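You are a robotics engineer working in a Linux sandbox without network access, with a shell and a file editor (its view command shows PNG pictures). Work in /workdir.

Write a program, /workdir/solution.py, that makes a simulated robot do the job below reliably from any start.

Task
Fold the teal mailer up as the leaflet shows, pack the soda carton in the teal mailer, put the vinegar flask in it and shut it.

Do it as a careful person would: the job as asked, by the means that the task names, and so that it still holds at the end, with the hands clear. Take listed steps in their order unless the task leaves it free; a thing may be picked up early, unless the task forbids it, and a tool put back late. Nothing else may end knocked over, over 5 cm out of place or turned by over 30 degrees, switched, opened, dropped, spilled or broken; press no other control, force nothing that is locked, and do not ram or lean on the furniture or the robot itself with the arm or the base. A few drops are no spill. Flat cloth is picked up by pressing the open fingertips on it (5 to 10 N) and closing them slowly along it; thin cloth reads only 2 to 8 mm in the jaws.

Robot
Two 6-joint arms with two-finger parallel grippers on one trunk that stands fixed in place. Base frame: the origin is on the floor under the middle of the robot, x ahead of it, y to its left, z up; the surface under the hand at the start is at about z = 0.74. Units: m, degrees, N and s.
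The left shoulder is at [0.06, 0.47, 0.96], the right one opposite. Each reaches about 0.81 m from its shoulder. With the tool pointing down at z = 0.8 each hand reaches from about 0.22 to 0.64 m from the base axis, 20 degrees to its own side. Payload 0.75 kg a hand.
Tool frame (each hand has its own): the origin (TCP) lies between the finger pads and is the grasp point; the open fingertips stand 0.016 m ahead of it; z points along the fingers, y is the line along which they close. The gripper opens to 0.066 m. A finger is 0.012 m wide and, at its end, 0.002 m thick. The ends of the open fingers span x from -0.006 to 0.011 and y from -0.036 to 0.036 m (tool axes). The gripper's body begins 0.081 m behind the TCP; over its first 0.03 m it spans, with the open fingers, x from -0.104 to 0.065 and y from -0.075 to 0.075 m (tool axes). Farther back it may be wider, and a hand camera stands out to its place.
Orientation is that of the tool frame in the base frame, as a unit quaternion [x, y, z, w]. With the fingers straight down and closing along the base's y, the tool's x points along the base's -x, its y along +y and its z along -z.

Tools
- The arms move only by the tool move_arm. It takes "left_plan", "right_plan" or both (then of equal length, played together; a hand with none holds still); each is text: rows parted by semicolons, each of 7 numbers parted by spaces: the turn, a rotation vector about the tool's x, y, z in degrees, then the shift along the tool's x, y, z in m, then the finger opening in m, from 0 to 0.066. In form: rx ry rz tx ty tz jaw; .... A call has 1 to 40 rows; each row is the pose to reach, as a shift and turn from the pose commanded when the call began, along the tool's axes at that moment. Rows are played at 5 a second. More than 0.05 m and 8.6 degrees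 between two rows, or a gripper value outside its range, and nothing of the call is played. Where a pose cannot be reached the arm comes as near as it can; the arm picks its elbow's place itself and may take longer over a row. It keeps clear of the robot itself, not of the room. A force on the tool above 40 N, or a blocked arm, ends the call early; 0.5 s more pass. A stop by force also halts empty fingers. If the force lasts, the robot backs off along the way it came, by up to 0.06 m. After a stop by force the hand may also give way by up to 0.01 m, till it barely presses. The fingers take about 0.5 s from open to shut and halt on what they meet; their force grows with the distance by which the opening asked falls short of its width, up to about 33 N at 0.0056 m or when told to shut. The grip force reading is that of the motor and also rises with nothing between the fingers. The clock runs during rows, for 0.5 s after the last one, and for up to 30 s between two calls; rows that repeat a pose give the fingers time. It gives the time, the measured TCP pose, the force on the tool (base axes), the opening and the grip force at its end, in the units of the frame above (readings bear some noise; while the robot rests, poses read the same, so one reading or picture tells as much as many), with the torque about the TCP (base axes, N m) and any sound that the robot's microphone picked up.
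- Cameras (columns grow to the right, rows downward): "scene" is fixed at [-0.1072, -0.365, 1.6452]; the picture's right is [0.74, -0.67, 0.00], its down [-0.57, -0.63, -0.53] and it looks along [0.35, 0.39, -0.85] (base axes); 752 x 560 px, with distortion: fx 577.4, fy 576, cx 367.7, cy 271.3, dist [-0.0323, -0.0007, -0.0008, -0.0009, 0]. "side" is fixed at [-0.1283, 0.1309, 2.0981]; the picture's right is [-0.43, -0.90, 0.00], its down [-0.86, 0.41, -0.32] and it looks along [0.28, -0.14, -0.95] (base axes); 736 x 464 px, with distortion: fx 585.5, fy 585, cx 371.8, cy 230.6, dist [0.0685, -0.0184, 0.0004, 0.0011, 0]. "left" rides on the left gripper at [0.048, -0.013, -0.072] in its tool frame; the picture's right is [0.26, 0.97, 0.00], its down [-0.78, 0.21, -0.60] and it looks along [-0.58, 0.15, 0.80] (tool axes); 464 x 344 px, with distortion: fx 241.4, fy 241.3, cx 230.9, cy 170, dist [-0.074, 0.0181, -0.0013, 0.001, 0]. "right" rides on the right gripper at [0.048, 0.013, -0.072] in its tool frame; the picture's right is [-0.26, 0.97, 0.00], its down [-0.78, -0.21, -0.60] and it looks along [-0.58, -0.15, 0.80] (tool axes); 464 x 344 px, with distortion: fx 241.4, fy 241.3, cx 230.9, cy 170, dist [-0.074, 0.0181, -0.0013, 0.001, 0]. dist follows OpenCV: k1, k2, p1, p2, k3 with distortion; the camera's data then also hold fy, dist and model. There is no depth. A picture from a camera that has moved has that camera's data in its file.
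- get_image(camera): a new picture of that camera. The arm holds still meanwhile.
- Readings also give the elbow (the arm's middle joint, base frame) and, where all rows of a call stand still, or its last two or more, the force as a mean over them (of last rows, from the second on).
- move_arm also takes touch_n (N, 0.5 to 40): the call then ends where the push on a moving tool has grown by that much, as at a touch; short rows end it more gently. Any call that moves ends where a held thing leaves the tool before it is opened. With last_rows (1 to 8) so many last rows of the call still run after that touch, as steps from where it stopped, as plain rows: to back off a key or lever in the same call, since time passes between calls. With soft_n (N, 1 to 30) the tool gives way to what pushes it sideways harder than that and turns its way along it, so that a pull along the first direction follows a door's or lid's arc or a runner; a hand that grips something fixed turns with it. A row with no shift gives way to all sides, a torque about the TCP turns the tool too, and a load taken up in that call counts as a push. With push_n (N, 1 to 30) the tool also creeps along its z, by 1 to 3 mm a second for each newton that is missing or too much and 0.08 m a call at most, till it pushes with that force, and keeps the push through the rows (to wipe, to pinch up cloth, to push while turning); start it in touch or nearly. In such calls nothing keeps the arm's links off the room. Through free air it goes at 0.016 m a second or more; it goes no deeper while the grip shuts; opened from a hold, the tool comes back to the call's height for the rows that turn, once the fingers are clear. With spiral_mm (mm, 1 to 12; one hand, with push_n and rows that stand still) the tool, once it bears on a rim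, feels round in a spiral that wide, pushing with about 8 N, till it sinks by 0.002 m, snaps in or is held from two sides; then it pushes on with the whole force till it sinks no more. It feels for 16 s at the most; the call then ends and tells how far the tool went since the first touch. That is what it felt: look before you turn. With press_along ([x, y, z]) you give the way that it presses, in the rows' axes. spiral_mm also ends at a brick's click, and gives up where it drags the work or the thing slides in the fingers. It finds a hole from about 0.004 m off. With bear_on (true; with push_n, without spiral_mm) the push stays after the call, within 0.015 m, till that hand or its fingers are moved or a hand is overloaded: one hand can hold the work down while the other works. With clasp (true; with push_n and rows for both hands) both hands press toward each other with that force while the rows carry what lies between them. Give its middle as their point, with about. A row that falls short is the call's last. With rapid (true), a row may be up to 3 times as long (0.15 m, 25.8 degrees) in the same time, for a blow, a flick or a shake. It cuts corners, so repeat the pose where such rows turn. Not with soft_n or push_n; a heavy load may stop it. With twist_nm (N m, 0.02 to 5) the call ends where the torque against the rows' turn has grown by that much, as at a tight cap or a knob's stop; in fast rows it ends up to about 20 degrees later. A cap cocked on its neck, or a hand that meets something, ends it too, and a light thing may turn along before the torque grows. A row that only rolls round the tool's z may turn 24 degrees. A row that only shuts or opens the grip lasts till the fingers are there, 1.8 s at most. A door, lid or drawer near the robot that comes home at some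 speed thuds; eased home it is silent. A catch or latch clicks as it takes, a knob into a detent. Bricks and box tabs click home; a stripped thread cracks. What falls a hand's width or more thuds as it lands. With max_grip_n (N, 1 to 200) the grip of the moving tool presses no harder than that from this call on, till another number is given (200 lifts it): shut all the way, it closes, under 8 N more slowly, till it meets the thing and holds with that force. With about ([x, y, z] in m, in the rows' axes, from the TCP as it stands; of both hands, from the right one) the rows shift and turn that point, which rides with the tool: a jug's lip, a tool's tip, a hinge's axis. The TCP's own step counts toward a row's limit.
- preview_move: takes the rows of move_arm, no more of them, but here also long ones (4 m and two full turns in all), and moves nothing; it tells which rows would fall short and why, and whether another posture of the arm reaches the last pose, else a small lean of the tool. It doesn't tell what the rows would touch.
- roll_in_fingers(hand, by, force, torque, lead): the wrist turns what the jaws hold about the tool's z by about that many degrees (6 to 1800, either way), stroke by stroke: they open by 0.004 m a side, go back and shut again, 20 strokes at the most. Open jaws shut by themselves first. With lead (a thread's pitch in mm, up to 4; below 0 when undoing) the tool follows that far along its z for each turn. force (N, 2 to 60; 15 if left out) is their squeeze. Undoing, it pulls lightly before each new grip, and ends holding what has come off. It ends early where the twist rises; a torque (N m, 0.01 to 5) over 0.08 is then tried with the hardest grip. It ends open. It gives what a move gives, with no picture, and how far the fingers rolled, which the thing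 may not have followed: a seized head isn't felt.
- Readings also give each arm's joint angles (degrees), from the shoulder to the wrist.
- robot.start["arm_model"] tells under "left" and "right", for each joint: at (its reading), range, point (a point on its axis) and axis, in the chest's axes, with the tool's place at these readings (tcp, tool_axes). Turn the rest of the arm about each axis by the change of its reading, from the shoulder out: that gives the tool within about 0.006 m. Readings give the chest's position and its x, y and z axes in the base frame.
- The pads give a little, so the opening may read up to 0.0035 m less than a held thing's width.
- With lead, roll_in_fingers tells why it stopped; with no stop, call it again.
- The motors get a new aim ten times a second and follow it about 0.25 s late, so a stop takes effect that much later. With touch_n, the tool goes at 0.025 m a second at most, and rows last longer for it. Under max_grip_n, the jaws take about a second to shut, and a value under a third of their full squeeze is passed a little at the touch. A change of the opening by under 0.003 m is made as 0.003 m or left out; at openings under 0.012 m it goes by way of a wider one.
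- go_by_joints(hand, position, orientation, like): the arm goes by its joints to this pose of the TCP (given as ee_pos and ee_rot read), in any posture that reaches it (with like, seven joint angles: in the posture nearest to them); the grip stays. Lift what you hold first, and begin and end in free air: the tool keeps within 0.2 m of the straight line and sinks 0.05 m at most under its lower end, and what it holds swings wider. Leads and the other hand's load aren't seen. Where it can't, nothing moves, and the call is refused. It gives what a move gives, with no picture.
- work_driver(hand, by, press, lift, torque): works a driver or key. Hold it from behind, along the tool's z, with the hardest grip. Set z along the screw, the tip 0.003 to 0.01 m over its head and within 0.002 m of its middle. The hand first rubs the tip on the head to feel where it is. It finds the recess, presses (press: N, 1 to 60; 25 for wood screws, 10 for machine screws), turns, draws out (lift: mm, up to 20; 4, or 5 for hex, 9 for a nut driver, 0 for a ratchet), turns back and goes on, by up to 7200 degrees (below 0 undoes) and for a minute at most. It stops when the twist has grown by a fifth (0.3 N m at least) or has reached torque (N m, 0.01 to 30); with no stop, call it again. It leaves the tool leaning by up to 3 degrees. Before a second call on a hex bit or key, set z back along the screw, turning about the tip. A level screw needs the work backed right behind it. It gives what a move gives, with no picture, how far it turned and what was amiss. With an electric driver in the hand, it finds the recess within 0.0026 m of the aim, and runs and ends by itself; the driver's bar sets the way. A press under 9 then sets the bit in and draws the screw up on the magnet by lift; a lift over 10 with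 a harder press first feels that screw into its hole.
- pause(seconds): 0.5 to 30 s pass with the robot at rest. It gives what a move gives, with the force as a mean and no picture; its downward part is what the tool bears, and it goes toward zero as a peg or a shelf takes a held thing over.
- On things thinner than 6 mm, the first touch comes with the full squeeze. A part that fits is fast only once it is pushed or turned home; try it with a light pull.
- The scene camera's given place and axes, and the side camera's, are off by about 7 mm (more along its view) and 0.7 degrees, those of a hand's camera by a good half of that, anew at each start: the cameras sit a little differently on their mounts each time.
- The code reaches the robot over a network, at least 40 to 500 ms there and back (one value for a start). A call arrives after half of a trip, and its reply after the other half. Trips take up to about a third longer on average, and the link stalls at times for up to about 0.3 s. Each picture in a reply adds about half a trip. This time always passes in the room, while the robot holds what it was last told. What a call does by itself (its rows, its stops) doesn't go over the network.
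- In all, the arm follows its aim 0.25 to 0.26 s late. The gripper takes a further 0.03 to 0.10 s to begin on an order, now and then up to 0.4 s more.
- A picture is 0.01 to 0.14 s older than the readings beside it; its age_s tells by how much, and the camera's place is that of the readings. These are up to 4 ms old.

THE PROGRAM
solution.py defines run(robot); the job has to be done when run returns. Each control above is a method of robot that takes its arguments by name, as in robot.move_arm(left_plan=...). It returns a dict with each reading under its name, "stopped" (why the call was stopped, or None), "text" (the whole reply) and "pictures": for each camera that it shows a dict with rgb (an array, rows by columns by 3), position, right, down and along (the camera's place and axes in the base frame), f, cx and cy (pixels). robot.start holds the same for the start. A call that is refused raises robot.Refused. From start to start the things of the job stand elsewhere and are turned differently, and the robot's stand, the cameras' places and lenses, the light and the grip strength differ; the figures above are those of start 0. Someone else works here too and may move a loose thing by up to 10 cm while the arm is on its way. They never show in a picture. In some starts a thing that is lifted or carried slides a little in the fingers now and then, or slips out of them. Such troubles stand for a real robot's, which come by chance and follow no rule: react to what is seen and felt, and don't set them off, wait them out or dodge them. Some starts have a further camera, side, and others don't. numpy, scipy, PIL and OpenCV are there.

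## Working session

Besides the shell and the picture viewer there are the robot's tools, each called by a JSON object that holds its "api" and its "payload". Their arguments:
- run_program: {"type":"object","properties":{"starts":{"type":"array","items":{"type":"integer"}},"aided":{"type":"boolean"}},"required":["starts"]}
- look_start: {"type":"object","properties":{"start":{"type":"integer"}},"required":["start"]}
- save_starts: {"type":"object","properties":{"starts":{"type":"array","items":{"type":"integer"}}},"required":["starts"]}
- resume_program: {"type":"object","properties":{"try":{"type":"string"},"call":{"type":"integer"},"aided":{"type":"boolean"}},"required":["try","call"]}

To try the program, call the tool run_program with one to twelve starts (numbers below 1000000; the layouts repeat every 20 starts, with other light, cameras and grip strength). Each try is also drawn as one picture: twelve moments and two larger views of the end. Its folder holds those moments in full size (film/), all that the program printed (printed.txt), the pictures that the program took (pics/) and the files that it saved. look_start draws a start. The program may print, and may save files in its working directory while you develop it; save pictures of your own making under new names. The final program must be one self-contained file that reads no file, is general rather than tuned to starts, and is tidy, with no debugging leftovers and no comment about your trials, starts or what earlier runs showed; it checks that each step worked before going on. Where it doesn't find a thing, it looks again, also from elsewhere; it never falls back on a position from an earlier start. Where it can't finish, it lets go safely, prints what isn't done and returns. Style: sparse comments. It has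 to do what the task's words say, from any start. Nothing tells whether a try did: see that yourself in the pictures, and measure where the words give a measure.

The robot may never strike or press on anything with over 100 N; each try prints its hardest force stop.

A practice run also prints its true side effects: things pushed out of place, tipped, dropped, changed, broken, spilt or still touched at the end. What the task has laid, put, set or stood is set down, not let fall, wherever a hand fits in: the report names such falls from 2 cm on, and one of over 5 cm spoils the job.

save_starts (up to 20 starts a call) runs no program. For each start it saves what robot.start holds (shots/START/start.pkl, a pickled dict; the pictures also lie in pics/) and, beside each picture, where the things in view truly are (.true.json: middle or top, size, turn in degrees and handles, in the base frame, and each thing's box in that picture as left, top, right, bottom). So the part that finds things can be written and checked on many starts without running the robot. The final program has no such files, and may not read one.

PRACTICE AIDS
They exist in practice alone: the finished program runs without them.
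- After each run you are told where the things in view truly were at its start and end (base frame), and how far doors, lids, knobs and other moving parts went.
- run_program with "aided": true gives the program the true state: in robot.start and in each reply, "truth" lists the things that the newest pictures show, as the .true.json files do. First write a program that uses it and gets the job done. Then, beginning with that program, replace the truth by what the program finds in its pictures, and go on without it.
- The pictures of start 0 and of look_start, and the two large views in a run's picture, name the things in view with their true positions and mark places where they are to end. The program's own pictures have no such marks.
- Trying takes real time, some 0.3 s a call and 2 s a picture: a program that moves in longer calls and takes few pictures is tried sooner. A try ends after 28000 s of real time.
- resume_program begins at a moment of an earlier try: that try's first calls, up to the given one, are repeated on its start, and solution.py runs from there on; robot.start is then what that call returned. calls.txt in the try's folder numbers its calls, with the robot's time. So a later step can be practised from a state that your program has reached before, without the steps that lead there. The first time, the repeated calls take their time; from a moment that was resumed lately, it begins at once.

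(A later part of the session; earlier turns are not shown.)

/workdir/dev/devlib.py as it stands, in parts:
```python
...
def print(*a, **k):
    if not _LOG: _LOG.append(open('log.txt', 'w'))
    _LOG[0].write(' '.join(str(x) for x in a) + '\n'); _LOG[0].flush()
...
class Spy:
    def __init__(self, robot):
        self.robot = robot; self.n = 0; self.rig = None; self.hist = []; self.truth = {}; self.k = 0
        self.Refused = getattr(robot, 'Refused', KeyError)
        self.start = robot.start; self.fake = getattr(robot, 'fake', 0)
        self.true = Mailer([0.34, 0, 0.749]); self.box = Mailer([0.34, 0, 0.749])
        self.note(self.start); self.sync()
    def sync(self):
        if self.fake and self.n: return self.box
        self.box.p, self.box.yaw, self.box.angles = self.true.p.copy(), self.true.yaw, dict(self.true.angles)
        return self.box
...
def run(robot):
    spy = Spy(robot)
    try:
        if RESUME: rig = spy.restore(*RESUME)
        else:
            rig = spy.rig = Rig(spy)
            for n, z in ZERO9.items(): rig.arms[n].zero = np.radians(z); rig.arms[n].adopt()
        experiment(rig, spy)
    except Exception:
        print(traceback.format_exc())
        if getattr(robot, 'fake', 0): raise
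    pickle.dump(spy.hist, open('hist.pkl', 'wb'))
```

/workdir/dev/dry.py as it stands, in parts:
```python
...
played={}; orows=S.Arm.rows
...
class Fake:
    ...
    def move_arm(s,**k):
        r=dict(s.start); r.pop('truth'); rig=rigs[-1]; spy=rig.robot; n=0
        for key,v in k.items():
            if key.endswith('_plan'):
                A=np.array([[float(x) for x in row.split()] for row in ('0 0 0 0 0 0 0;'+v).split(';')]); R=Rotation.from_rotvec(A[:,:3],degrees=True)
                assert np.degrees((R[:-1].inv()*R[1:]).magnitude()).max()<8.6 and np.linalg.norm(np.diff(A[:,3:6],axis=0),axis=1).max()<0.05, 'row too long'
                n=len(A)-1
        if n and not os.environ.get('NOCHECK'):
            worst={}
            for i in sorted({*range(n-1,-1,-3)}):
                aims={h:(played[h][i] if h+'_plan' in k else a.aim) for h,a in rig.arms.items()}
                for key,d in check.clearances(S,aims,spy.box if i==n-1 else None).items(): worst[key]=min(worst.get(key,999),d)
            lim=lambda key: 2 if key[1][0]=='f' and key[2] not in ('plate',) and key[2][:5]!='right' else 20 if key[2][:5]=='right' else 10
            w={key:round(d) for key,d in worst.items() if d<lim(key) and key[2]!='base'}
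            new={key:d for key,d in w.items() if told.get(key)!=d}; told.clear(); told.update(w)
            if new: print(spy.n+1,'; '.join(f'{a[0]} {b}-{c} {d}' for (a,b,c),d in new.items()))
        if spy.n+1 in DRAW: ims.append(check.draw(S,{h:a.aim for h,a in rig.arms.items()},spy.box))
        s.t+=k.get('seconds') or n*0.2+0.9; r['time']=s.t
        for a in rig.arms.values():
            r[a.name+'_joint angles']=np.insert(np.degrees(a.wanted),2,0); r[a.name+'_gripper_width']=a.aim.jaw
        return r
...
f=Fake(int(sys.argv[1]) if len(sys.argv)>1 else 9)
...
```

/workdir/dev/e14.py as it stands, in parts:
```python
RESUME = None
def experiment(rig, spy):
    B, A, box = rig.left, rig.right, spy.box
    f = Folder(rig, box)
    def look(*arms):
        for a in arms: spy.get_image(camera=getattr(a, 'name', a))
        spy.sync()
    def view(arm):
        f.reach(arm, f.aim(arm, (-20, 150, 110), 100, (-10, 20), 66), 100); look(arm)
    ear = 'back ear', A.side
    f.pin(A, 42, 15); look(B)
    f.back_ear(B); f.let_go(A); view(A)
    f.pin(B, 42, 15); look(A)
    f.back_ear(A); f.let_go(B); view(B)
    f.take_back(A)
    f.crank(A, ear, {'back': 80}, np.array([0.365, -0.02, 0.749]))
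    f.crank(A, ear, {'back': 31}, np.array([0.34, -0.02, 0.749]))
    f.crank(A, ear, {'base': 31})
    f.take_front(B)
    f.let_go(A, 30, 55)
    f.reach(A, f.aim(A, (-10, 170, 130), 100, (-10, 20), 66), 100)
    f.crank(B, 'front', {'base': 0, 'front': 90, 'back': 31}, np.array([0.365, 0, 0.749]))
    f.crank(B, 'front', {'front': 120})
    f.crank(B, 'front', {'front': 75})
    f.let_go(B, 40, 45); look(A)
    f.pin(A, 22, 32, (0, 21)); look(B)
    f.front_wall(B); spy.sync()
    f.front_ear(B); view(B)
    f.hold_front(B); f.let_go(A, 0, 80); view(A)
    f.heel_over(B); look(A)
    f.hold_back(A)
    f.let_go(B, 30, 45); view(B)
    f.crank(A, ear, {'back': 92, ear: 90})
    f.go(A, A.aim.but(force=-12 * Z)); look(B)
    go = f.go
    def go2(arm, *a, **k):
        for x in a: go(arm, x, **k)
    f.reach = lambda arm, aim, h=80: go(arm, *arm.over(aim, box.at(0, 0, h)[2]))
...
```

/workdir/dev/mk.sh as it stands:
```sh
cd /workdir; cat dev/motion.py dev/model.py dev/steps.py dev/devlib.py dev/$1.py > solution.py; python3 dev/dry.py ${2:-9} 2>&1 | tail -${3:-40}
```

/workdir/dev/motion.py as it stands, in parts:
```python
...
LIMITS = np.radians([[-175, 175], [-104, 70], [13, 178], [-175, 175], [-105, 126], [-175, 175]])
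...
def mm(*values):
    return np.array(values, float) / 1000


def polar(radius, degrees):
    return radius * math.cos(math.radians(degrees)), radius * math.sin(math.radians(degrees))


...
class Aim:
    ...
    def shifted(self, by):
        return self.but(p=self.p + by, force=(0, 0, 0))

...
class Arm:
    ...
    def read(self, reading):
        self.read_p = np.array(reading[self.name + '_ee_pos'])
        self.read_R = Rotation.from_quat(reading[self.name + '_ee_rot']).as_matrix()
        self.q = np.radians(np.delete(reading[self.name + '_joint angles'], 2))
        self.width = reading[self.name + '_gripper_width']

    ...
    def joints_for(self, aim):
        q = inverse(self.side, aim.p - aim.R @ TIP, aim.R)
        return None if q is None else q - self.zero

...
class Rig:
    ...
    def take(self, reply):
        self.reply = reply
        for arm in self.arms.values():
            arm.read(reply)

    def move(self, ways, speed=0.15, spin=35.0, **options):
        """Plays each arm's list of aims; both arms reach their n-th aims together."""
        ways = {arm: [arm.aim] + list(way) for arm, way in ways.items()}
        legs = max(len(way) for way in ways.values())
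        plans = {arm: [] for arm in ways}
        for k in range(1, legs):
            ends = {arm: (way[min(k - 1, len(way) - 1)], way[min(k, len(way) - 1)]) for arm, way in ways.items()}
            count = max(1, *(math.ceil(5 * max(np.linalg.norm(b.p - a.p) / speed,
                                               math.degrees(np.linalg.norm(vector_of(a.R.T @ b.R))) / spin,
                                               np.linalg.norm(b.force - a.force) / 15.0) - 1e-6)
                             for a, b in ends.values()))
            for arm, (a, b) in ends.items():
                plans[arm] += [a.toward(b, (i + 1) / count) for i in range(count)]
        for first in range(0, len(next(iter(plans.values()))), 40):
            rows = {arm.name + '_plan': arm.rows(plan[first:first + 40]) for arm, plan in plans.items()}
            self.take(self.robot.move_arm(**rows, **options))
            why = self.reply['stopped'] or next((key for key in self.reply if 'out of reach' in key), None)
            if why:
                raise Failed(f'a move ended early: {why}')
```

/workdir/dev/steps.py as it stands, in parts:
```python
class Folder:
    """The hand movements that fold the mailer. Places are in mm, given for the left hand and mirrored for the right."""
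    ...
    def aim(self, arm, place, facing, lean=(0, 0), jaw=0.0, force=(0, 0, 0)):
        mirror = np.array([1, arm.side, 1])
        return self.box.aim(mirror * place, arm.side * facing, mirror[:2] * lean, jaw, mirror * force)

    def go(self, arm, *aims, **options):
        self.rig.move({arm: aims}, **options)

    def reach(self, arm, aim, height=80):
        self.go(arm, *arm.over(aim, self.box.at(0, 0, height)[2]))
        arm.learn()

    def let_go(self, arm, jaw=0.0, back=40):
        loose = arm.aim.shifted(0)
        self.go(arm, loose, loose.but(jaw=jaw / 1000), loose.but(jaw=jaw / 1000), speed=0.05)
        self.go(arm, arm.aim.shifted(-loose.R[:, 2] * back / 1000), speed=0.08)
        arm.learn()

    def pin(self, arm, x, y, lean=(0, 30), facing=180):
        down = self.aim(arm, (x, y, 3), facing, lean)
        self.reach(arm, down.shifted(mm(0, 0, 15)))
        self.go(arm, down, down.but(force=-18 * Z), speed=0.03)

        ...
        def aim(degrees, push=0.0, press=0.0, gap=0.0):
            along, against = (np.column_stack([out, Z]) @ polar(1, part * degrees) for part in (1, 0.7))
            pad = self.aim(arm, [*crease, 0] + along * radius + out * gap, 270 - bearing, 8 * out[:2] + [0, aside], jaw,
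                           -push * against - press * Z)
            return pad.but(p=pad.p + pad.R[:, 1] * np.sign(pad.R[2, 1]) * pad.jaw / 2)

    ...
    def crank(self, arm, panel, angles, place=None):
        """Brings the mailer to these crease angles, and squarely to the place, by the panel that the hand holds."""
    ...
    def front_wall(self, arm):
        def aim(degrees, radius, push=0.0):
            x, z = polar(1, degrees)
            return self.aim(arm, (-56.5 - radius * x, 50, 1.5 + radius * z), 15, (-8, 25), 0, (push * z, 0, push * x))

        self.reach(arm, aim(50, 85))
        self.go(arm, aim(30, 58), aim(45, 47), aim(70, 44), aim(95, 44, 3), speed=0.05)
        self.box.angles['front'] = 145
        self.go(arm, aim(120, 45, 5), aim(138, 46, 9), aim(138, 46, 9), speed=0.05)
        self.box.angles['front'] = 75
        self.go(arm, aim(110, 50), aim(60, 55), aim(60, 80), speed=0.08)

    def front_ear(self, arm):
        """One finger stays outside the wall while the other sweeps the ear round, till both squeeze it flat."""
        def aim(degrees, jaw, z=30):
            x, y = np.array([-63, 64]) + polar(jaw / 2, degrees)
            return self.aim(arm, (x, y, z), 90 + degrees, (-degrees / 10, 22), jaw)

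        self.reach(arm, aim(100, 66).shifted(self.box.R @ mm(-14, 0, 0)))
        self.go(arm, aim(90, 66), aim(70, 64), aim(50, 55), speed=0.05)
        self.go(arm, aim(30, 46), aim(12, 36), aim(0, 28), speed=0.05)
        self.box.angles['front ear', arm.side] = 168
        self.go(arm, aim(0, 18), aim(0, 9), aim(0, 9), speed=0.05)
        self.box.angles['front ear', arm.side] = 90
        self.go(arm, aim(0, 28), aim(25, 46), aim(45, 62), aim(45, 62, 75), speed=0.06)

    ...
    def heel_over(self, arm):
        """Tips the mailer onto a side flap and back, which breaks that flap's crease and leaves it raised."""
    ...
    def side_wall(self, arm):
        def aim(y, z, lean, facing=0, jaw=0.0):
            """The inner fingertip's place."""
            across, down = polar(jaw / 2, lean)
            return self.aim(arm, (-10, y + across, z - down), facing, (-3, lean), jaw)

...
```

View /tmp/a.png

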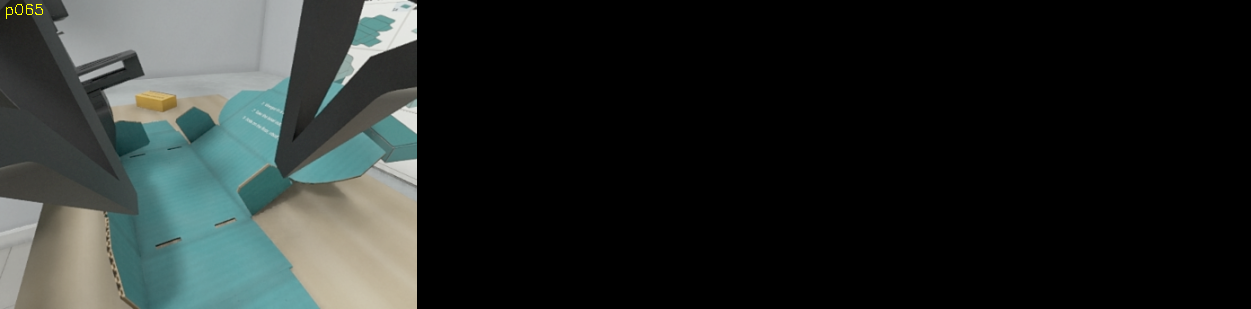

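```bash
cd /workdir; grep '!!' runs/026_*/log.txt; python3 - <<'EOF'
s=open('dev/devlib.py').read()
s=s.replace("self.fake = getattr(robot, 'fake', 0)","self.fake = getattr(robot, 'fake', 0) == 1").replace("if getattr(robot, 'fake', 0): raise","if spy.fake: raise")
open('dev/devlib.py','w').write(s)
s=open('dev/dry.py').read()
s=s.replace("""        if n and not os.environ""","""        for h,a in rig.arms.items():
            if h+'_plan' in k:
                Q=np.degrees([a.joints_for(x) for x in played[h]]); mg=np.minimum(Q-np.degrees(S.LIMITS[:,0]),np.degrees(S.LIMITS[:,1])-Q).min(0)
                if Q[:,4].min()<17 or mg.min()<6 or Q[:,2].min()<35: print(spy.n+1,h,'JOINTS q5min %.0f q3min %.0f margins'%(Q[:,4].min(),Q[:,2].min()),mg.round())
        if n and not os.environ""")
open('dev/dry.py','w').write(s)
s=open('dev/steps.py').read()
s=s.replace("""        self.reach(arm, aim(100, 66).shifted(self.box.R @ mm(-14, 0, 0)))
""","""        self.reach(arm, aim(95, 66).shifted(self.box.R @ mm(-25, 0, 0)))
""")
open('dev/steps.py','w').write(s)
s=open('dev/e14.py').read()
s=s.replace("f.let_go(A, 0, 80); view(A)\n    f.heel_over(B); look(A)","f.let_go(A, 0, 80); f.reach(A, f.aim(A, (0, 300, 130), 100, (0, 10), 66))\n    f.crank(B, 'front', {'front': 89}); f.heel_over(B); f.crank(B, 'front', {'front': 76}); view(A)")
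open('dev/e14.py','w').write(s)
EOF
NOCHECK=1 sh dev/mk.sh e14; ls runs/026_start9/hist.pkl
```

```text
   !! left hand out of reach, approached as far as the arm can : row 7 (row 7: the arm can't take that pose from this posture; short by 0.007 m and 6.0 degrees)
38 right JOINTS q5min 32 q3min 34 margins [132.  11.  21. 164.  24. 123.]
49 left JOINTS q5min 13 q3min 109 margins [111.  43.  62. 155. 106.  49.]
52 left JOINTS q5min 13 q3min 113 margins [113.  48.  56. 161. 104.  62.]
53 left JOINTS q5min 14 q3min 111 margins [118.  43.  58. 151. 102. 130.]
dry ok 224 s 103 callsls: cannot access 'runs/026_start9/hist.pkl': No such file or directory
```

```bash
cd /workdir; sed -i 's/15, (-8, 25), 0, (push/15, (-4, 13), 0, (push/; s/(-degrees \/ 10, 22), jaw)/(-degrees \/ 25, 22), jaw)/' dev/steps.py; sed -i 's/f.reach(A, f.aim(A, (-10, 170, 130), 100, (-10, 20), 66), 100)/f.reach(A, f.aim(A, (0, 170, 140), 100, (-5, 20), 66), 100)/' dev/e14.py; sh dev/mk.sh e14 | grep -v '^[0-9]* . f[+-]-[a-zA-Z ]* -\?[0-9]\(; . f[+-]-[a-zA-Z ]* -\?[0-9]\)*$'
```

```text
15 l rail-back earL 9
30 r cam-front 10; r cam-front earR 10
38 right JOINTS q5min 40 q3min 34 margins [133.  11.  21. 160.  24. 118.]
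50 l rail-right rail 9; l f+-front 2; l f--front 2
51 l rail-right rail 16
88 l cam-tuck 1; l f+-innerL -1; l f--innerL -1
89 l cam-lid 3; l cam-wingL 10
90 l cam-lid 1; l cam-tuck 7; l cam-wingL 1
91 l cam-lid 2; l cam-tuck 10; l cam-wingL 2; l f+-innerL -1
93 l cam-lid 3; l cam-wingL 3
101 l cam-lid 5; l cam-tuck 5; l cam-wingL 5
dry ok 225 s 103 calls
```

```bash
cd /workdir; sed -i 's/(-56.5 - radius \* x, 50, 1.5/(-56.5 - radius * x, 64, 1.5/; s/(-10, y + across, z - down), facing, (-3, lean)/(-12, y + across, z - down), facing, (-4, lean)/' dev/steps.py
cat > dev/mk.sh <<'EOF'
cd /workdir; cat dev/motion.py dev/model.py dev/steps.py dev/devlib.py dev/$1.py > solution.py; python3 dev/dry.py ${2:-9} 2>&1 | grep -v "${ALL:-^[0-9]* . f[+-]-[a-zA-Z ]* -\?[0-9]\(; . f[+-]-[a-zA-Z ]* -\?[0-9]\)*$}" | tail -${3:-40}
EOF
cat > dev/log.sh <<'EOF'
cd /workdir; cut -c1-${2:-130} $(ls -d runs/${1:-*}_* | tail -1)/log.txt | grep -v '| $' | grep -v 'pic [a-z]* $'
EOF
sh dev/mk.sh e14
```

```text
15 l rail-back earL 9
30 r cam-front 10; r cam-front earR 10
38 right JOINTS q5min 40 q3min 34 margins [133.  11.  21. 160.  24. 118.]
88 l cam-tuck 4; l f+-innerL -1; l f--innerL -1
89 l cam-lid 6
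90 l cam-lid 5; l cam-tuck 8; l cam-wingL 5
92 l cam-lid 6; l cam-wingL 6
94 l cam-lid 7; l cam-wingL 7; l f+-innerL -1
101 l cam-lid 9; l cam-tuck 10; l cam-wingL 10
dry ok 225 s 103 calls
```

{"api": "run_program", "payload": {"starts": [9], "aided": true}}

```text
start 9: the program ran to its end; ended at 244 s after 103 calls; force stops 0; side effects: ck box right back ear is still touched; picture: runs/027_start9/film.png
truly, at the start (base frame, m): teal mailer middle [0.342, -0.02, 0.75], turned -90.0 degrees; soda carton middle [0.42, 0.328, 0.764], turned 124.0 degrees; teal mailer inside top [0.346, -0.02, 0.752], turned -90.0 degrees; vinegar flask middle [0.389, -0.374, 0.761], turned -18.0 degrees; teal mailer left wall top middle [0.342, 0.136, 0.75], turned to -0.0 degrees (shut 90.0, open 0.0); teal mailer left inner wall middle [0.342, 0.168, 0.75], turned to -0.0 degrees (shut 90.0, open 0.0); teal mailer left outer wall middle [0.342, 0.103, 0.75], turned to 0.0 degrees (shut 90.0, open 0.0); teal mailer left front ear middle [0.257, 0.095, 0.75], turned to -0.0 degrees (shut 90.0, open 0.0); teal mailer left back ear middle [0.427, 0.095, 0.75], turned to 0.0 degrees (shut 90.0, open 0.0); teal mailer right inner wall middle [0.342, -0.208, 0.75], turned to -0.0 degrees (shut 90.0, open 0.0); teal mailer right wall top middle [0.342, -0.176, 0.75], turned to -0.0 degrees (shut 90.0, open 0.0); teal mailer right back ear middle [0.427, -0.135, 0.75], turned to 0.0 degrees (shut 90.0, open 0.0); teal mailer right outer wall middle [0.342, -0.143, 0.75], turned to 0.0 degrees (shut 90.0, open 0.0); teal mailer front wall middle [0.256, -0.02, 0.75], turned to 0.0 degrees (shut 90.0, open 0.0); teal mailer back wall middle [0.428, -0.02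, 0.75], turned to -0.0 degrees (shut 90.0, open 0.0); teal mailer right lid wing middle [0.513, -0.124, 0.75], turned to 0.0 degrees (shut 90.0, open 0.0)
truly, at the end (base frame, m): teal mailer middle [0.355, -0.001, 0.751], turned -87.0 degrees; soda carton middle [0.42, 0.328, 0.764], turned 124.0 degrees; teal mailer inside top [0.359, -0.001, 0.752], turned -87.0 degrees; vinegar flask middle [0.389, -0.374, 0.761], turned -18.0 degrees; teal mailer right back ear middle [0.39, -0.088, 0.778], turned to 93.5 degrees (shut 90.0, open 0.0); teal mailer right outer wall middle [0.361, -0.124, 0.751], turned to 0.7 degrees (shut 90.0, open 0.0); teal mailer left inner wall middle [0.349, 0.108, 0.822], turned to 68.8 degrees (shut 90.0, open 0.0); teal mailer right wall top middle [0.362, -0.157, 0.751], turned to -0.0 degrees (shut 90.0, open 0.0); teal mailer left wall top middle [0.348, 0.13, 0.801], turned to 20.6 degrees (shut 90.0, open 0.0); teal mailer left lid wing middle [0.404, 0.104, 0.866], turned to -1.4 degrees (shut 90.0, open 0.0); teal mailer right front ear middle [0.293, -0.119, 0.777], turned to -7.0 degrees (shut 90.0, open 0.0); cleaning kit board middle [0.42, -0.02, 0.744], turned -90.0 degrees; teal mailer back wall middle [0.41, 0.001, 0.781], turned to 91.9 degrees (shut 90.0, open 0.0); teal mailer right lid wing middle [0.414, -0.103, 0.865], turned to 0.1 degrees (shut 90.0, open 0.0); teal mailer right inner wall middle [0.364, -0.189, 0.751], turned to -0.0 degrees (shut 90.0, open 0.0); teal mailer left outer wall middle [0.349, 0.111, 0.775], turned to 51.1 degrees (shut 90.0, open 0.0)
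truly, parts that move: teal mailer left wall top turns from 90 (shut) to 0 (open) degrees: -0 at the start, -0 to 42.2 on the way, 20.6 at the end; teal mailer left inner wall turns from 90 (shut) to 0 (open) degrees: -0 at the start, -0 to 118.1 on the way, 68.8 at the end; teal mailer left outer wall turns from 90 (shut) to 0 (open) degrees: 0 at the start, 0 to 90.4 on the way, 51.1 at the end; teal mailer left front ear turns from 90 (shut) to 0 (open) degrees: -0 at the start, -17.5 to 172 on the way, 86.9 at the end; teal mailer left back ear turns from 90 (shut) to 0 (open) degrees: 0 at the start, 0 to 170.8 on the way, 88.6 at the end; teal mailer right inner wall turns from 90 (shut) to 0 (open) degrees: -0 at the start, -0 to -0 on the way, -0 at the end; teal mailer right wall top turns from 90 (shut) to 0 (open) degrees: -0 at the start, -0 to -0 on the way, -0 at the end; teal mailer right back ear turns from 90 (shut) to 0 (open) degrees: 0 at the start, 0 to 165.9 on the way, 93.5 at the end
```

```bash
cd /workdir; sh dev/log.sh | tail -n +14; python3 dev/mont.py last 3 0.9 'p0[6-9]*' 'p1*'
```

```text
24 l 41,36,38 e 0,-1,-1 F 7,-9,-5 w 0.0 | box 344,-20,0.0
29 r 82,-92,24 e 0,0,0 F 5,4,4 w 1.8 | RBE 86 tilt 0/1
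30 r 39,-92,31 e 1,4,3 F -1,2,6 w 1.8 | RBE 83 BW 75 tilt 0/0 box 365,-13,-1.5
31 r 67,-92,34 e 1,0,0 F -6,-7,2 w 1.8 | RBE 85 BW 30 tilt 4/4 box 338,-19,0.5
32 r 82,-92,24 e 0,0,3 F -10,-8,4 w 1.8 | LID 4 tilt 35/37 box 347,-19,0.5
33 l -88,45,115 e 0,1,0 F 0,1,3 w 66.0 | box 348,-19,0.5
35 l -63,45,72 e 3,0,-2 F 0,2,2 w 7.8 | FW 19 BW 23 tilt 28/31 box 344,-19,0.5
36 r 82,-92,24 e 0,0,-1 F -8,-7,2 w 29.8 | FW 18 BW 30 LID 0 tilt 30/29 box 343,-19,0.5
38 r 0,-170,140 e 0,0,-1 F 6,4,-1 w 63.8 | box 343,-19,1.0
39 l -56,45,31 e 0,-2,3 F -6,8,4 w 6.9 | FW 71 tilt 7/8 box 370,-1,-1.0
40 l -41,45,27 e -2,-2,2 F -7,7,4 w 2.2 | FW 113 tilt 5/5 box 368,1,-0.5
41 l -64,45,30 e 0,-1,1 F 5,-10,0 w 1.9 | FW 69 BW 29 tilt 6/7 box 362,0,0.0
42 l -64,45,30 e 1,0,1 F 4,-7,-3 w 39.9 | FW 57 tilt 0/1 box 362,-0,0.0
43 l -76,45,74 e 2,2,-1 F 1,0,-5 w 39.9 | BW 30 tilt 0/0
49 l -53,64,45 e -2,-1,-2 F -8,5,4 w 0.0 | FW 103 box 362,0,0.0
50 l -22,64,32 e -3,2,-1 F -15,10,12 w 0.0 | LFE -17 FW 143 RFE -17 box 362,-0,0.0
51 l -96,64,71 e -1,-1,0 F 6,-8,-4 w 0.0 | LFE -7 FW 74 RFE -7 box 362,0,0.0
53 l -45,85,30 e -4,0,-3 F -8,7,3 w 55.3 | LFE 72 FW 87
54 l -49,64,30 e 0,2,-2 F -4,8,3 w 27.8 | LFE 143 FW 82
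55 l -58,64,30 e 0,0,-1 F 6,-7,-6 w 8.6 | LFE 172 FW 83
56 l -41,86,75 e -1,0,-1 F 0,0,-6 w 62.2 | LFE 91 FW 74
63 r 22,-61,78 e -1,-1,0 F 8,8,-4 w 0.0 | tilt 0/1
64 r 0,-300,130 e 1,1,1 F 7,4,-1 w 66.0 | tilt 0/0 box 363,-0,0.0
65 l -57,45,28 e 0,0,-1 F -6,9,3 w 1.8 | FW 88 BW 29 box 362,0,0.0
66 l -57,76,54 e -1,-1,2 F 4,-6,-3 w 1.8 | LOW 42 LBE 87 tilt 42/63 box 360,23,-1.0
67 l -57,45,28 e 0,0,1 F -5,9,4 w 1.8 | FW 89 LFE 90 LOW 17 tilt 1/1 box 362,1,0.0
68 l -63,45,27 e -1,-1,1 F 4,-9,-4 w 1.8 | FW 76 tilt 1/2 box 360,-1,0.0
69 r -20,-150,110 e 0,2,2 F -4,-5,2 w 66.0 | FW 75 box 362,-1,0.0
72 r 53,-95,35 e 0,-1,0 F 14,12,-4 w 39.9 | box 361,-1,0.0
73 r 53,-95,35 e -1,-1,0 F 7,5,0 w 1.8 | RBE 79
74 l -62,46,27 e 0,0,2 F 3,-3,-4 w 29.8 | FW 74
75 l -73,46,71 e 1,3,1 F 0,0,-5 w 29.8 | box 362,-1,0.0
76 l -20,150,110 e 1,1,0 F 6,-8,-3 w 65.7 | tilt 1/3
78 r 25,-90,13 e 1,1,0 F 0,1,4 w 1.8 | RBE 91 BW 90 tilt 0/1 box 360,1,0.5
79 r 25,-90,13 e 1,1,0 F 0,0,11 w 1.8 | RBE 90 BW 91 box 361,1,0.5
80 pic left box 360,1,0.0
81 l -12,228,12 e -1,0,-1 F -3,2,6 w 0.0 | RBE 91 LOW 16 box 361,1,0.0
83 l -12,203,25 e 0,3,-1 F -2,3,-6 w 0.0 | LWT 1 LOW 22
84 l -12,187,48 e 2,3,-1 F -2,3,-5 w 0.0 | LIW 4 LWT 5 LOW 32
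85 l -12,169,70 e 1,2,-1 F -1,2,-5 w 0.0 | RBE 92 LIW 7 LWT 7 LOW 43 box 359,-0,1.0
86 l -12,143,88 e 0,1,-1 F 0,2,-6 w 0.0 | RBE 93 LWT 8 LOW 57 BW 92 LBE 88 tilt 1/1 box 357,-2,2.5
87 l -12,114,99 e 1,2,0 F -5,8,1 w 0.0 | RBE 94 LWT 7 LLW -1 LOW 72 box 355,-3,3.5
88 l -12,83,99 e 3,2,-2 F -5,9,2 w 0.0 | LIW 9 LWT 10 LLW -5 LOW 87 LBE 89 tilt 0/1
89 l -12,77,89 e 4,3,1 F -4,11,2 w 14.9 | LIW 20 LWT 17 LOW 90 LFE 91 LBE 90 tilt 0/0
90 l -12,85,73 e 3,-4,5 F 1,-2,7 w 50.6 | RBE 95 LWT 27 LIW 35 LLW -4 LFE 92 BW 91 box 354,-4,4.0
91 l -12,84,57 e 3,-4,6 F 3,-2,6 w 54.0 | LIW 61 LBE 89 LFE 91 LLW -3
92 l -12,82,44 e 2,-1,4 F -4,7,5 w 43.5 | LWT 28 LIW 94 LOW 88 LLW -4
93 l -12,81,33 e 1,-5,6 F -4,6,6 w 35.6 | LIW 115 LWT 20 LOW 89 LFE 89 LLW -2
94 l -12,83,21 e 2,-6,13 F -7,10,17 w 30.8 | LIW 118 LWT 24
95 l -12,84,12 e 2,-6,21 F -11,17,26 w 29.5 | LIW 116 LWT 30
96 l -12,86,12 e 2,-7,21 F -2,2,18 w 25.9 | LIW 117 LWT 33 box 355,-4,4.0
97 l -12,90,12 e 3,-10,21 F -1,-3,14 w 23.5 | LWT 36
98 l -12,90,12 e 2,-9,20 F -2,0,15 w 21.2 | LWT 40
99 l -12,90,12 e 3,-9,21 F -2,-1,16 w 19.4 | LWT 42
100 l -12,90,12 e 2,-9,16 F 0,-2,6 w 30.2 | LIW 113 LWT 40
101 l -17,90,82 e -1,-1,-1 F 0,0,-4 w 29.8 | RBE 93 LIW 77 LWT 22 LFE 86 LOW 62 LLW -1 LBE 88 tilt 0/1 box 355,-1,3.0
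102 l -20,150,110 e 0,-1,1 F 5,-6,-3 w 65.8 | LIW 68 LWT 20 LOW 51
```

View /tmp/a.png

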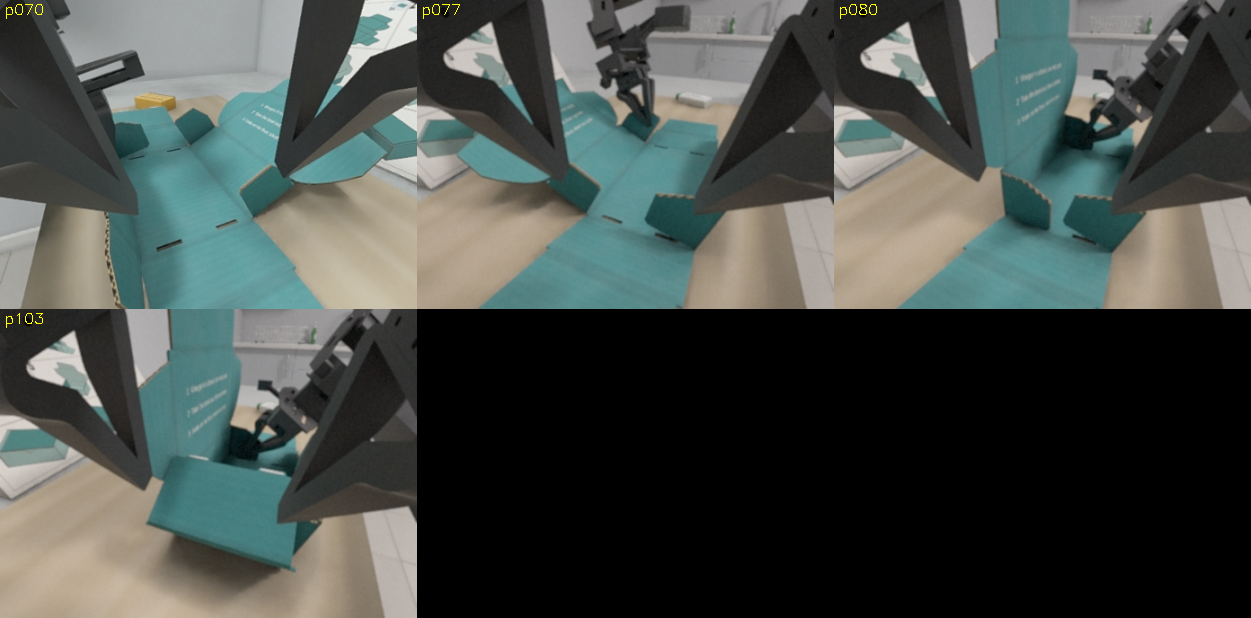

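```bash
cd /workdir
cat > dev/e15.py <<'EOF'
RESUME = (27, 50)
def experiment(rig, spy):
    B, A, box = rig.left, rig.right, spy.box
    f = Folder(rig, box)
    def aim(degrees, radius, push=0.0):
        x, z = polar(1, degrees)
        return f.aim(B, (-56.5 - radius * x, 64, 1.5 + radius * z), 15, (-4, 13), 0, (push * z, 0, push * x))
    def wait(s):
        rig.take(spy.pause(seconds=s)); print('after', s, 's: FW %.1f ear %.1f BW %.1f' % (spy.true.angles['front'], spy.true.angles['front ear', 1], spy.true.angles['back']))
    for hold in (6, 15, 30):
        wait(hold)
        f.go(B, aim(110, 50), aim(65, 50), speed=0.08); wait(0.5); wait(10)
        if hold < 30: f.go(B, aim(95, 44, 3), aim(120, 45, 5), aim(138, 46, 7), speed=0.06)
    wait(30)
EOF
NOCHECK=1 sh dev/mk.sh e15
```

```text
dry ok 123 s 65 calls
```

{"api": "resume_program", "payload": {"try": "027_start9", "call": 50, "aided": true}}

```text
start 9: the program ran to its end; ended at 268 s after 15 calls; force stops 0; side effects: ck box is still touched; picture: runs/028_start9/film.png
truly, at the start (base frame, m): teal mailer middle [0.342, -0.02, 0.75], turned -90.0 degrees; soda carton middle [0.42, 0.328, 0.764], turned 124.0 degrees; teal mailer inside top [0.346, -0.02, 0.752], turned -90.0 degrees; vinegar flask middle [0.389, -0.374, 0.761], turned -18.0 degrees; teal mailer left wall top middle [0.342, 0.136, 0.75], turned to -0.0 degrees (shut 90.0, open 0.0); teal mailer left inner wall middle [0.342, 0.168, 0.75], turned to -0.0 degrees (shut 90.0, open 0.0); teal mailer left outer wall middle [0.342, 0.103, 0.75], turned to 0.0 degrees (shut 90.0, open 0.0); teal mailer left front ear middle [0.257, 0.095, 0.75], turned to -0.0 degrees (shut 90.0, open 0.0); teal mailer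 left back ear middle [0.427, 0.095, 0.75], turned to 0.0 degrees (shut 90.0, open 0.0); teal mailer right inner wall middle [0.342, -0.208, 0.75], turned to -0.0 degrees (shut 90.0, open 0.0); teal mailer right wall top middle [0.342, -0.176, 0.75], turned to -0.0 degrees (shut 90.0, open 0.0); teal mailer right back ear middle [0.427, -0.135, 0.75], turned to 0.0 degrees (shut 90.0, open 0.0); teal mailer right outer wall middle [0.342, -0.143, 0.75], turned to 0.0 degrees (shut 90.0, open 0.0); teal mailer front wall middle [0.256, -0.02, 0.75], turned to 0.0 degrees (shut 90.0, open 0.0); teal mailer back wall middle [0.428, -0.02, 0.75], turned to -0.0 degrees (shut 90.0, open 0.0); teal mailer right lid wing middle [0.513, -0.124, 0.75], turned to 0.0 degrees (shut 90.0, open 0.0)
truly, at the end (base frame, m): teal mailer middle [0.363, 0.0, 0.75], turned -91.0 degrees; soda carton middle [0.421, 0.328, 0.764], turned 124.0 degrees; teal mailer inside top [0.367, 0.0, 0.752], turned -91.0 degrees; vinegar flask middle [0.39, -0.374, 0.761], turned -18.0 degrees; cleaning kit board middle [0.421, -0.02, 0.744], turned -90.0 degrees; teal mailer left front ear middle [0.301, 0.115, 0.778], turned to -13.2 degrees (shut 90.0, open 0.0); teal mailer back wall middle [0.445, -0.001, 0.765], turned to 29.9 degrees (shut 90.0, open 0.0); teal mailer right back ear middle [0.431, -0.092, 0.786], turned to 85.4 degrees (shut 90.0, open 0.0); teal mailer front wall middle [0.305, 0.001, 0.78], turned to 87.6 degrees (shut 90.0, open 0.0); teal mailer right outer wall middle [0.362, -0.123, 0.75], turned to 0.0 degrees (shut 90.0, open 0.0); teal mailer right front ear middle [0.299, -0.114, 0.778], turned to -13.2 degrees (shut 90.0, open 0.0); teal mailer left outer wall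 middle [0.364, 0.123, 0.75], turned to 0.0 degrees (shut 90.0, open 0.0); teal mailer right wall top middle [0.362, -0.156, 0.75], turned to -0.0 degrees (shut 90.0, open 0.0); teal mailer left back ear middle [0.433, 0.09, 0.786], turned to 88.3 degrees (shut 90.0, open 0.0); teal mailer left wall top middle [0.365, 0.156, 0.75], turned to 0.0 degrees (shut 90.0, open 0.0); teal mailer lid middle [0.519, -0.001, 0.807], turned to -0.1 degrees (shut 90.0, open 0.0)
truly, parts that move: teal mailer left wall top turns from 90 (shut) to 0 (open) degrees: -0 at the start, -0 to -0 on the way, 0 at the end; teal mailer left inner wall turns from 90 (shut) to 0 (open) degrees: -0 at the start, -0 to -0 on the way, -0 at the end; teal mailer left outer wall turns from 90 (shut) to 0 (open) degrees: 0 at the start, 0 to 0.4 on the way, 0 at the end; teal mailer left front ear turns from 90 (shut) to 0 (open) degrees: -0 at the start, -27.9 to 0.3 on the way, -13.2 at the end; teal mailer left back ear turns from 90 (shut) to 0 (open) degrees: 0 at the start, 0 to 170.8 on the way, 88.3 at the end; teal mailer right inner wall turns from 90 (shut) to 0 (open) degrees: -0 at the start, -0 to -0 on the way, -0 at the end; teal mailer right wall top turns from 90 (shut) to 0 (open) degrees: -0 at the start, -0 to -0 on the way, -0 at the end; teal mailer right back ear turns from 90 (shut) to 0 (open) degrees: 0 at the start, 0 to 165.9 on the way, 85.4 at the end
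```

```bash
cd /workdir; sh dev/log.sh
```

```text
after 6 s: FW 146.6 ear -27.9 BW 30.0
52 l -78,64,47 e -2,-1,0 F 4,-8,-4 w 0.0 | LFE -12 BW 30 RBE 85 FW 86 RFE -12 LBE 88 tilt 0/0 carton 420,328,764/124/0 flask 389,-
after 0.5 s: FW 86.1 ear -12.5 BW 30.0
after 10 s: FW 86.1 ear -12.5 BW 30.0
55 l -22,64,32 e -1,1,-1 F -11,6,10 w 0.0 | LFE -21 FW 144 RFE -21
after 15 s: FW 146.6 ear -27.9 BW 30.0
57 l -78,64,47 e 0,-2,0 F 6,-8,-4 w 0.0 | LFE -13 FW 87 RFE -13 box 363,0,-0.5
after 0.5 s: FW 87.4 ear -13.2 BW 30.0
after 10 s: FW 87.4 ear -13.2 BW 30.0
60 l -22,64,32 e -1,1,0 F -12,6,10 w 0.0 | LFE -21 FW 144 RFE -21
after 30 s: FW 146.7 ear -27.9 BW 29.9
62 l -78,64,47 e 0,-1,0 F 6,-8,-4 w 0.0 | LFE -13 BW 29 FW 87 RFE -13 carton 421,328,764/124/0 flask 390,-374,761/-18/0 board 421,
after 0.5 s: FW 87.6 ear -13.2 BW 29.9
after 10 s: FW 87.6 ear -13.2 BW 29.9
after 30 s: FW 87.6 ear -13.2 BW 29.9
```

```bash
cd /workdir
python3 - <<'EOF'
s=open('dev/e14.py').read()
a=s.index("    f.pin(A, 42, 15)"); b=s.index("    f.front_ear(B)")
s=s[:a]+"    f.go(B, B.aim.shifted(mm(-10, 0, 25))); spy.sync()\n"+s[b:]
open('dev/e15.py','w').write(s.replace("RESUME = None","RESUME = (28, 52)"))
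s=open('dev/steps.py').read()
s=s.replace("""aim(138, 46, 9), aim(138, 46, 9), speed=0.05)
        self.box.angles['front'] = 75""","""aim(138, 46, 9), speed=0.05)
        self.rig.wait(8)
        self.box.angles['front'] = 87""")
s=s.replace("np.array([-63, 64])","np.array([-61, 64])")
open('dev/steps.py','w').write(s)
s=open('dev/motion.py').read()
s=s.replace("    def move(self, ways","""    def wait(self, seconds):
        self.take(self.robot.pause(seconds=seconds))

    def move(self, ways""")
open('dev/motion.py','w').write(s)
EOF
sed -i "s/f.crank(B, 'front', {'front': 89}); f.heel_over(B); f.crank(B, 'front', {'front': 76})/f.heel_over(B)/" dev/e14.py dev/e15.py; sh dev/mk.sh e15
```

```text
53 r rail-back earR 10
Traceback (most recent call last):
  File "/workdir/dev/dry.py", line 47, in <module>
    try: S.run(f)
         ~~~~~^^^
  File "/workdir/solution.py", line 549, in run
    experiment(rig, spy)
    ~~~~~~~~~~^^^^^^^^^^
  File "/workdir/solution.py", line 566, in experiment
    f.hold_front(B); f.let_go(A, 0, 80); f.reach(A, f.aim(A, (0, 300, 130), 100, (0, 10), 66))
    ~~~~~~~~~~~~^^^
  File "/workdir/solution.py", line 410, in hold_front
    self.reach(arm, grip.shifted(-grip.R[:, 2] * 0.045))
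    ~~~~~~~~~~^^^^^^^^^^^^^^^^^^^^^^^^^^^^^^^^^^^^^^^^^^
  File "/workdir/solution.py", line 310, in reach
    self.go(arm, *arm.over(aim, self.box.at(0, 0, height)[2]))
                  ~~~~~~~~^^^^^^^^^^^^^^^^^^^^^^^^^^^^^^^^^^^
  File "/workdir/solution.py", line 167, in over
    return [up, *self.swing(up, across), aim]
                 ~~~~~~~~~~^^^^^^^^^^^^
  File "/workdir/solution.py", line 157, in swing
    raise Failed(f'the {self.name} hand cannot reach {end.p.round(3)}')
solution.Failed: the left hand cannot reach [0.4 0.  0.8]
```

{"api": "resume_program", "payload": {"try": "028_start9", "call": 52, "aided": true}}

```text
start 9: the program ran to its end; ended at 230 s after 41 calls; force stops 1, the hardest at 40 N; side effects: ck box left dust is still touched; ck box right back ear is still touched; ck box left inner is still touched; picture: runs/029_start9/film.png
truly, at the start (base frame, m): teal mailer middle [0.342, -0.02, 0.75], turned -90.0 degrees; soda carton middle [0.42, 0.328, 0.764], turned 124.0 degrees; teal mailer inside top [0.346, -0.02, 0.752], turned -90.0 degrees; vinegar flask middle [0.389, -0.374, 0.761], turned -18.0 degrees; teal mailer left wall top middle [0.342, 0.136, 0.75], turned to -0.0 degrees (shut 90.0, open 0.0); teal mailer left inner wall middle [0.342, 0.168, 0.75], turned to -0.0 degrees (shut 90.0, open 0.0); teal mailer left outer wall middle [0.342, 0.103, 0.75], turned to 0.0 degrees (shut 90.0, open 0.0); teal mailer left front ear middle [0.257, 0.095, 0.75], turned to -0.0 degrees (shut 90.0, open 0.0); teal mailer left back ear middle [0.427, 0.095, 0.75], turned to 0.0 degrees (shut 90.0, open 0.0); teal mailer right inner wall middle [0.342, -0.208, 0.75], turned to -0.0 degrees (shut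 90.0, open 0.0); teal mailer right wall top middle [0.342, -0.176, 0.75], turned to -0.0 degrees (shut 90.0, open 0.0); teal mailer right back ear middle [0.427, -0.135, 0.75], turned to 0.0 degrees (shut 90.0, open 0.0); teal mailer right outer wall middle [0.342, -0.143, 0.75], turned to 0.0 degrees (shut 90.0, open 0.0); teal mailer front wall middle [0.256, -0.02, 0.75], turned to 0.0 degrees (shut 90.0, open 0.0); teal mailer back wall middle [0.428, -0.02, 0.75], turned to -0.0 degrees (shut 90.0, open 0.0); teal mailer right lid wing middle [0.513, -0.124, 0.75], turned to 0.0 degrees (shut 90.0, open 0.0)
truly, at the end (base frame, m): teal mailer middle [0.365, -0.029, 0.75], turned -81.0 degrees; soda carton middle [0.42, 0.328, 0.764], turned 124.0 degrees; teal mailer inside top [0.369, -0.028, 0.752], turned -81.0 degrees; vinegar flask middle [0.389, -0.374, 0.761], turned -18.0 degrees; teal mailer right back ear middle [0.409, -0.107, 0.778], turned to 103.4 degrees (shut 90.0, open 0.0); teal mailer left inner wall middle [0.35, 0.063, 0.808], turned to 16.5 degrees (shut 90.0, open 0.0); teal mailer left wall top middle [0.346, 0.094, 0.8], turned to 96.2 degrees (shut 90.0, open 0.0); teal mailer left outer wall middle [0.348, 0.081, 0.775], turned to 54.6 degrees (shut 90.0, open 0.0); teal mailer right outer wall middle [0.384, -0.15, 0.751], turned to 0.5 degrees (shut 90.0, open 0.0); teal mailer left back ear middle [0.381, 0.065, 0.778], turned to 88.6 degrees (shut 90.0, open 0.0); teal mailer left front ear middle [0.318, 0.053, 0.78], turned to 94.3 degrees (shut 90.0, open 0.0); teal mailer left lid wing middle [0.4, 0.082, 0.865], turned to 1.0 degrees (shut 90.0, open 0.0); teal mailer right wall top middle [0.389, -0.183, 0.751], turned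 to -0.0 degrees (shut 90.0, open 0.0); teal mailer right front ear middle [0.32, -0.151, 0.778], turned to -12.4 degrees (shut 90.0, open 0.0); teal mailer back wall middle [0.42, -0.02, 0.78], turned to 92.1 degrees (shut 90.0, open 0.0); cleaning kit board middle [0.42, -0.02, 0.744], turned -90.0 degrees
truly, parts that move: teal mailer left wall top turns from 90 (shut) to 0 (open) degrees: -0 at the start, -0 to 97.1 on the way, 96.2 at the end; teal mailer left inner wall turns from 90 (shut) to 0 (open) degrees: -0 at the start, -0 to 17.8 on the way, 16.5 at the end; teal mailer left outer wall turns from 90 (shut) to 0 (open) degrees: 0 at the start, 0 to 60.5 on the way, 54.6 at the end; teal mailer left front ear turns from 90 (shut) to 0 (open) degrees: -0 at the start, -27.9 to 172 on the way, 94.3 at the end; teal mailer left back ear turns from 90 (shut) to 0 (open) degrees: 0 at the start, 0 to 88.6 on the way, 88.6 at the end; teal mailer right inner wall turns from 90 (shut) to 0 (open) degrees: -0 at the start, -0 to -0 on the way, -0 at the end; teal mailer right wall top turns from 90 (shut) to 0 (open) degrees: -0 at the start, -0 to -0 on the way, -0 at the end; teal mailer right back ear turns from 90 (shut) to 0 (open) degrees: 0 at the start, 0 to 108.9 on the way, 103.4 at the end
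```

```bash
cd /workdir; sh dev/log.sh;  python3 dev/mont.py last 3 0.9 'p*'
```

```text
53 l -88,64,72 e -1,-1,0 F 4,-6,-4 w 0.0 | BW 30 RBE 85 LFE -12 FW 86 RFE -12 LBE 88 tilt 0/0 carton 420,328,764/124/0 flask 389,-
55 l -43,85,30 e -3,1,-4 F -6,7,4 w 55.2 | LFE 73 FW 92
56 l -47,64,30 e 1,2,-2 F -4,7,3 w 27.8 | LFE 142 FW 86
57 l -56,64,30 e 1,1,0 F 7,-6,-6 w 6.7 | LFE 172 FW 88 BW 29
58 l -39,86,75 e -1,-1,-1 F 0,0,-5 w 62.1 | LFE 91 FW 86
64 r 22,-32,3 e 0,1,0 F 4,3,7 w 0.0 | box 362,-0,0.0
65 r 22,-61,78 e -1,0,-1 F 7,8,-4 w 0.0 | box 362,0,0.0
67 l -58,76,54 e 1,-1,1 F 4,-6,-2 w 1.8 | FW 85 LFE 90 LOW 41 LBE 87 tilt 42/64 box 362,23,-1.0
68 l -58,45,28 e 1,0,0 F -4,10,3 w 1.8 | FW 86 LOW 17 tilt 0/1 box 362,-0,0.0
69 r -20,-150,110 e 0,3,0 F -5,-6,1 w 66.0 | tilt 1/1 box 363,-1,0.0
72 r 53,-95,35 e -1,-1,1 F 15,11,-5 w 40.0 | tilt 0/1
73 r 53,-95,35 e -1,-1,1 F 13,10,0 w 1.8 | RBE 80 box 363,-1,0.5
74 l -59,46,28 e 1,0,0 F -4,8,3 w 29.8 | RBE 79 LOW 16 box 363,-1,0.0
76 l -20,150,110 e 0,0,3 F 5,-8,-2 w 65.7 | box 363,-0,0.0
78 r 25,-90,13 e 2,0,0 F 0,1,5 w 1.8 | RBE 90 BW 91 box 366,1,0.0
79 r 25,-90,13 e 1,1,0 F 2,2,12 w 1.8 | RBE 91 BW 92
83 l -12,203,25 e 1,4,-3 F -1,5,-5 w 0.0 | LWT 1 LOW 21 tilt 0/0
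84 l -12,187,48 e 1,2,-1 F 0,2,-6 w 0.0 | LIW 4 LWT 5 LOW 32 tilt 0/1
85 l -12,169,70 e 3,2,-1 F 1,2,-6 w 0.0 | LIW 7 LWT 8 LOW 43
86 l -12,143,88 e 1,3,-1 F 0,2,-6 w 0.0 | LOW 58 box 365,0,0.0
87 l -12,114,99 e 12,20,-3 F -7,20,6 w 0.0 | LIW 9 ROW 1 LWT 9 LOW 60 LBE 88 tilt 2/3 box 369,-4,-1.0
88 l -12,83,99 e 16,30,-6 F -11,28,7 w 0.0 | RBE 97 LIW 11 LWT 11 LOW 59 tilt 1/2 box 378,-27,2.0
89 l -12,77,89 e 15,32,-2 F -13,31,14 w 12.0 | RBE 103 LIW 15 ROW 0 LWT 16 LOW 54 tilt 0/0 box 381,-38,3.5
90 l -12,85,73 e 19,23,0 F -1,12,10 w 48.8 | RBE 108 LIW 17 LWT 40 LOW 41 box 386,-53,5.0
91 l -12,84,57 e 0,2,1 F -2,2,4 w 54.2 | RBE 104 LWT 91 LOW 55 LLW 1 box 368,-32,8.5
92 l -12,82,44 e 0,-2,15 F -13,19,23 w 42.4 | RBE 103 LIW 16 LWT 97 LOW 53 LFE 95 box 364,-28,9.0
93 l -12,81,33 e 2,-6,29 F 4,-4,2 w 34.7 | LWT 96 LOW 54 LFE 94 box 365,-29,9.0
   !! stopped : stopped in row 2 (left hand): the force on the tool passed its limit at 40 N (the readings are from after the stop
   !! stops so far : 1, the hardest at 40 N
   !! stopped in row 2 (left hand) : the force on the tool passed its limit at 40 N (the readings are from after the stop); the co
Traceback (most recent call last):
  File "solution.py", line 549, in run
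    experiment(rig, spy)
    ~~~~~~~~~~^^^^^^^^^^
  File "solution.py", line 577, in experiment
    f.side_wall(B)
    ~~~~~~~~~~~^^^
  File "solution.py", line 459, in side_wall
    self.go(arm, aim(61, 48, 12, 0, 43), aim(64, 35, 8, 0, 35), aim(68, 22, 3, 0, 30), aim(70, 12, 0, 0, 27), speed=0.04)
    ~~~~~~~^^^^^^^^^^^^^^^^^^^^^^^^^^^^^^^^^^^^^^^^^^^^^^^^^^^^^^^^^^^^^^^^^^^^^^^^^^^^^^^^^^^^^^^^^^^^^^^^^^^^^^^^^^^^^^
  File "solution.py", line 574, in go2
    for x in a: go(arm, x, **k)
                ~~^^^^^^^^^^^^^
  File "solution.py", line 307, in go
    self.rig.move({arm: aims}, **options)
    ~~~~~~~~~~~~~^^^^^^^^^^^^^^^^^^^^^^^^
  File "solution.py", line 222, in move
    raise Failed(f'a move ended early: {why}')
<run_path>.Failed: a move ended early: stopped in row 2 (left hand): the force on the tool passed its limit at 40 N (the readings 
```

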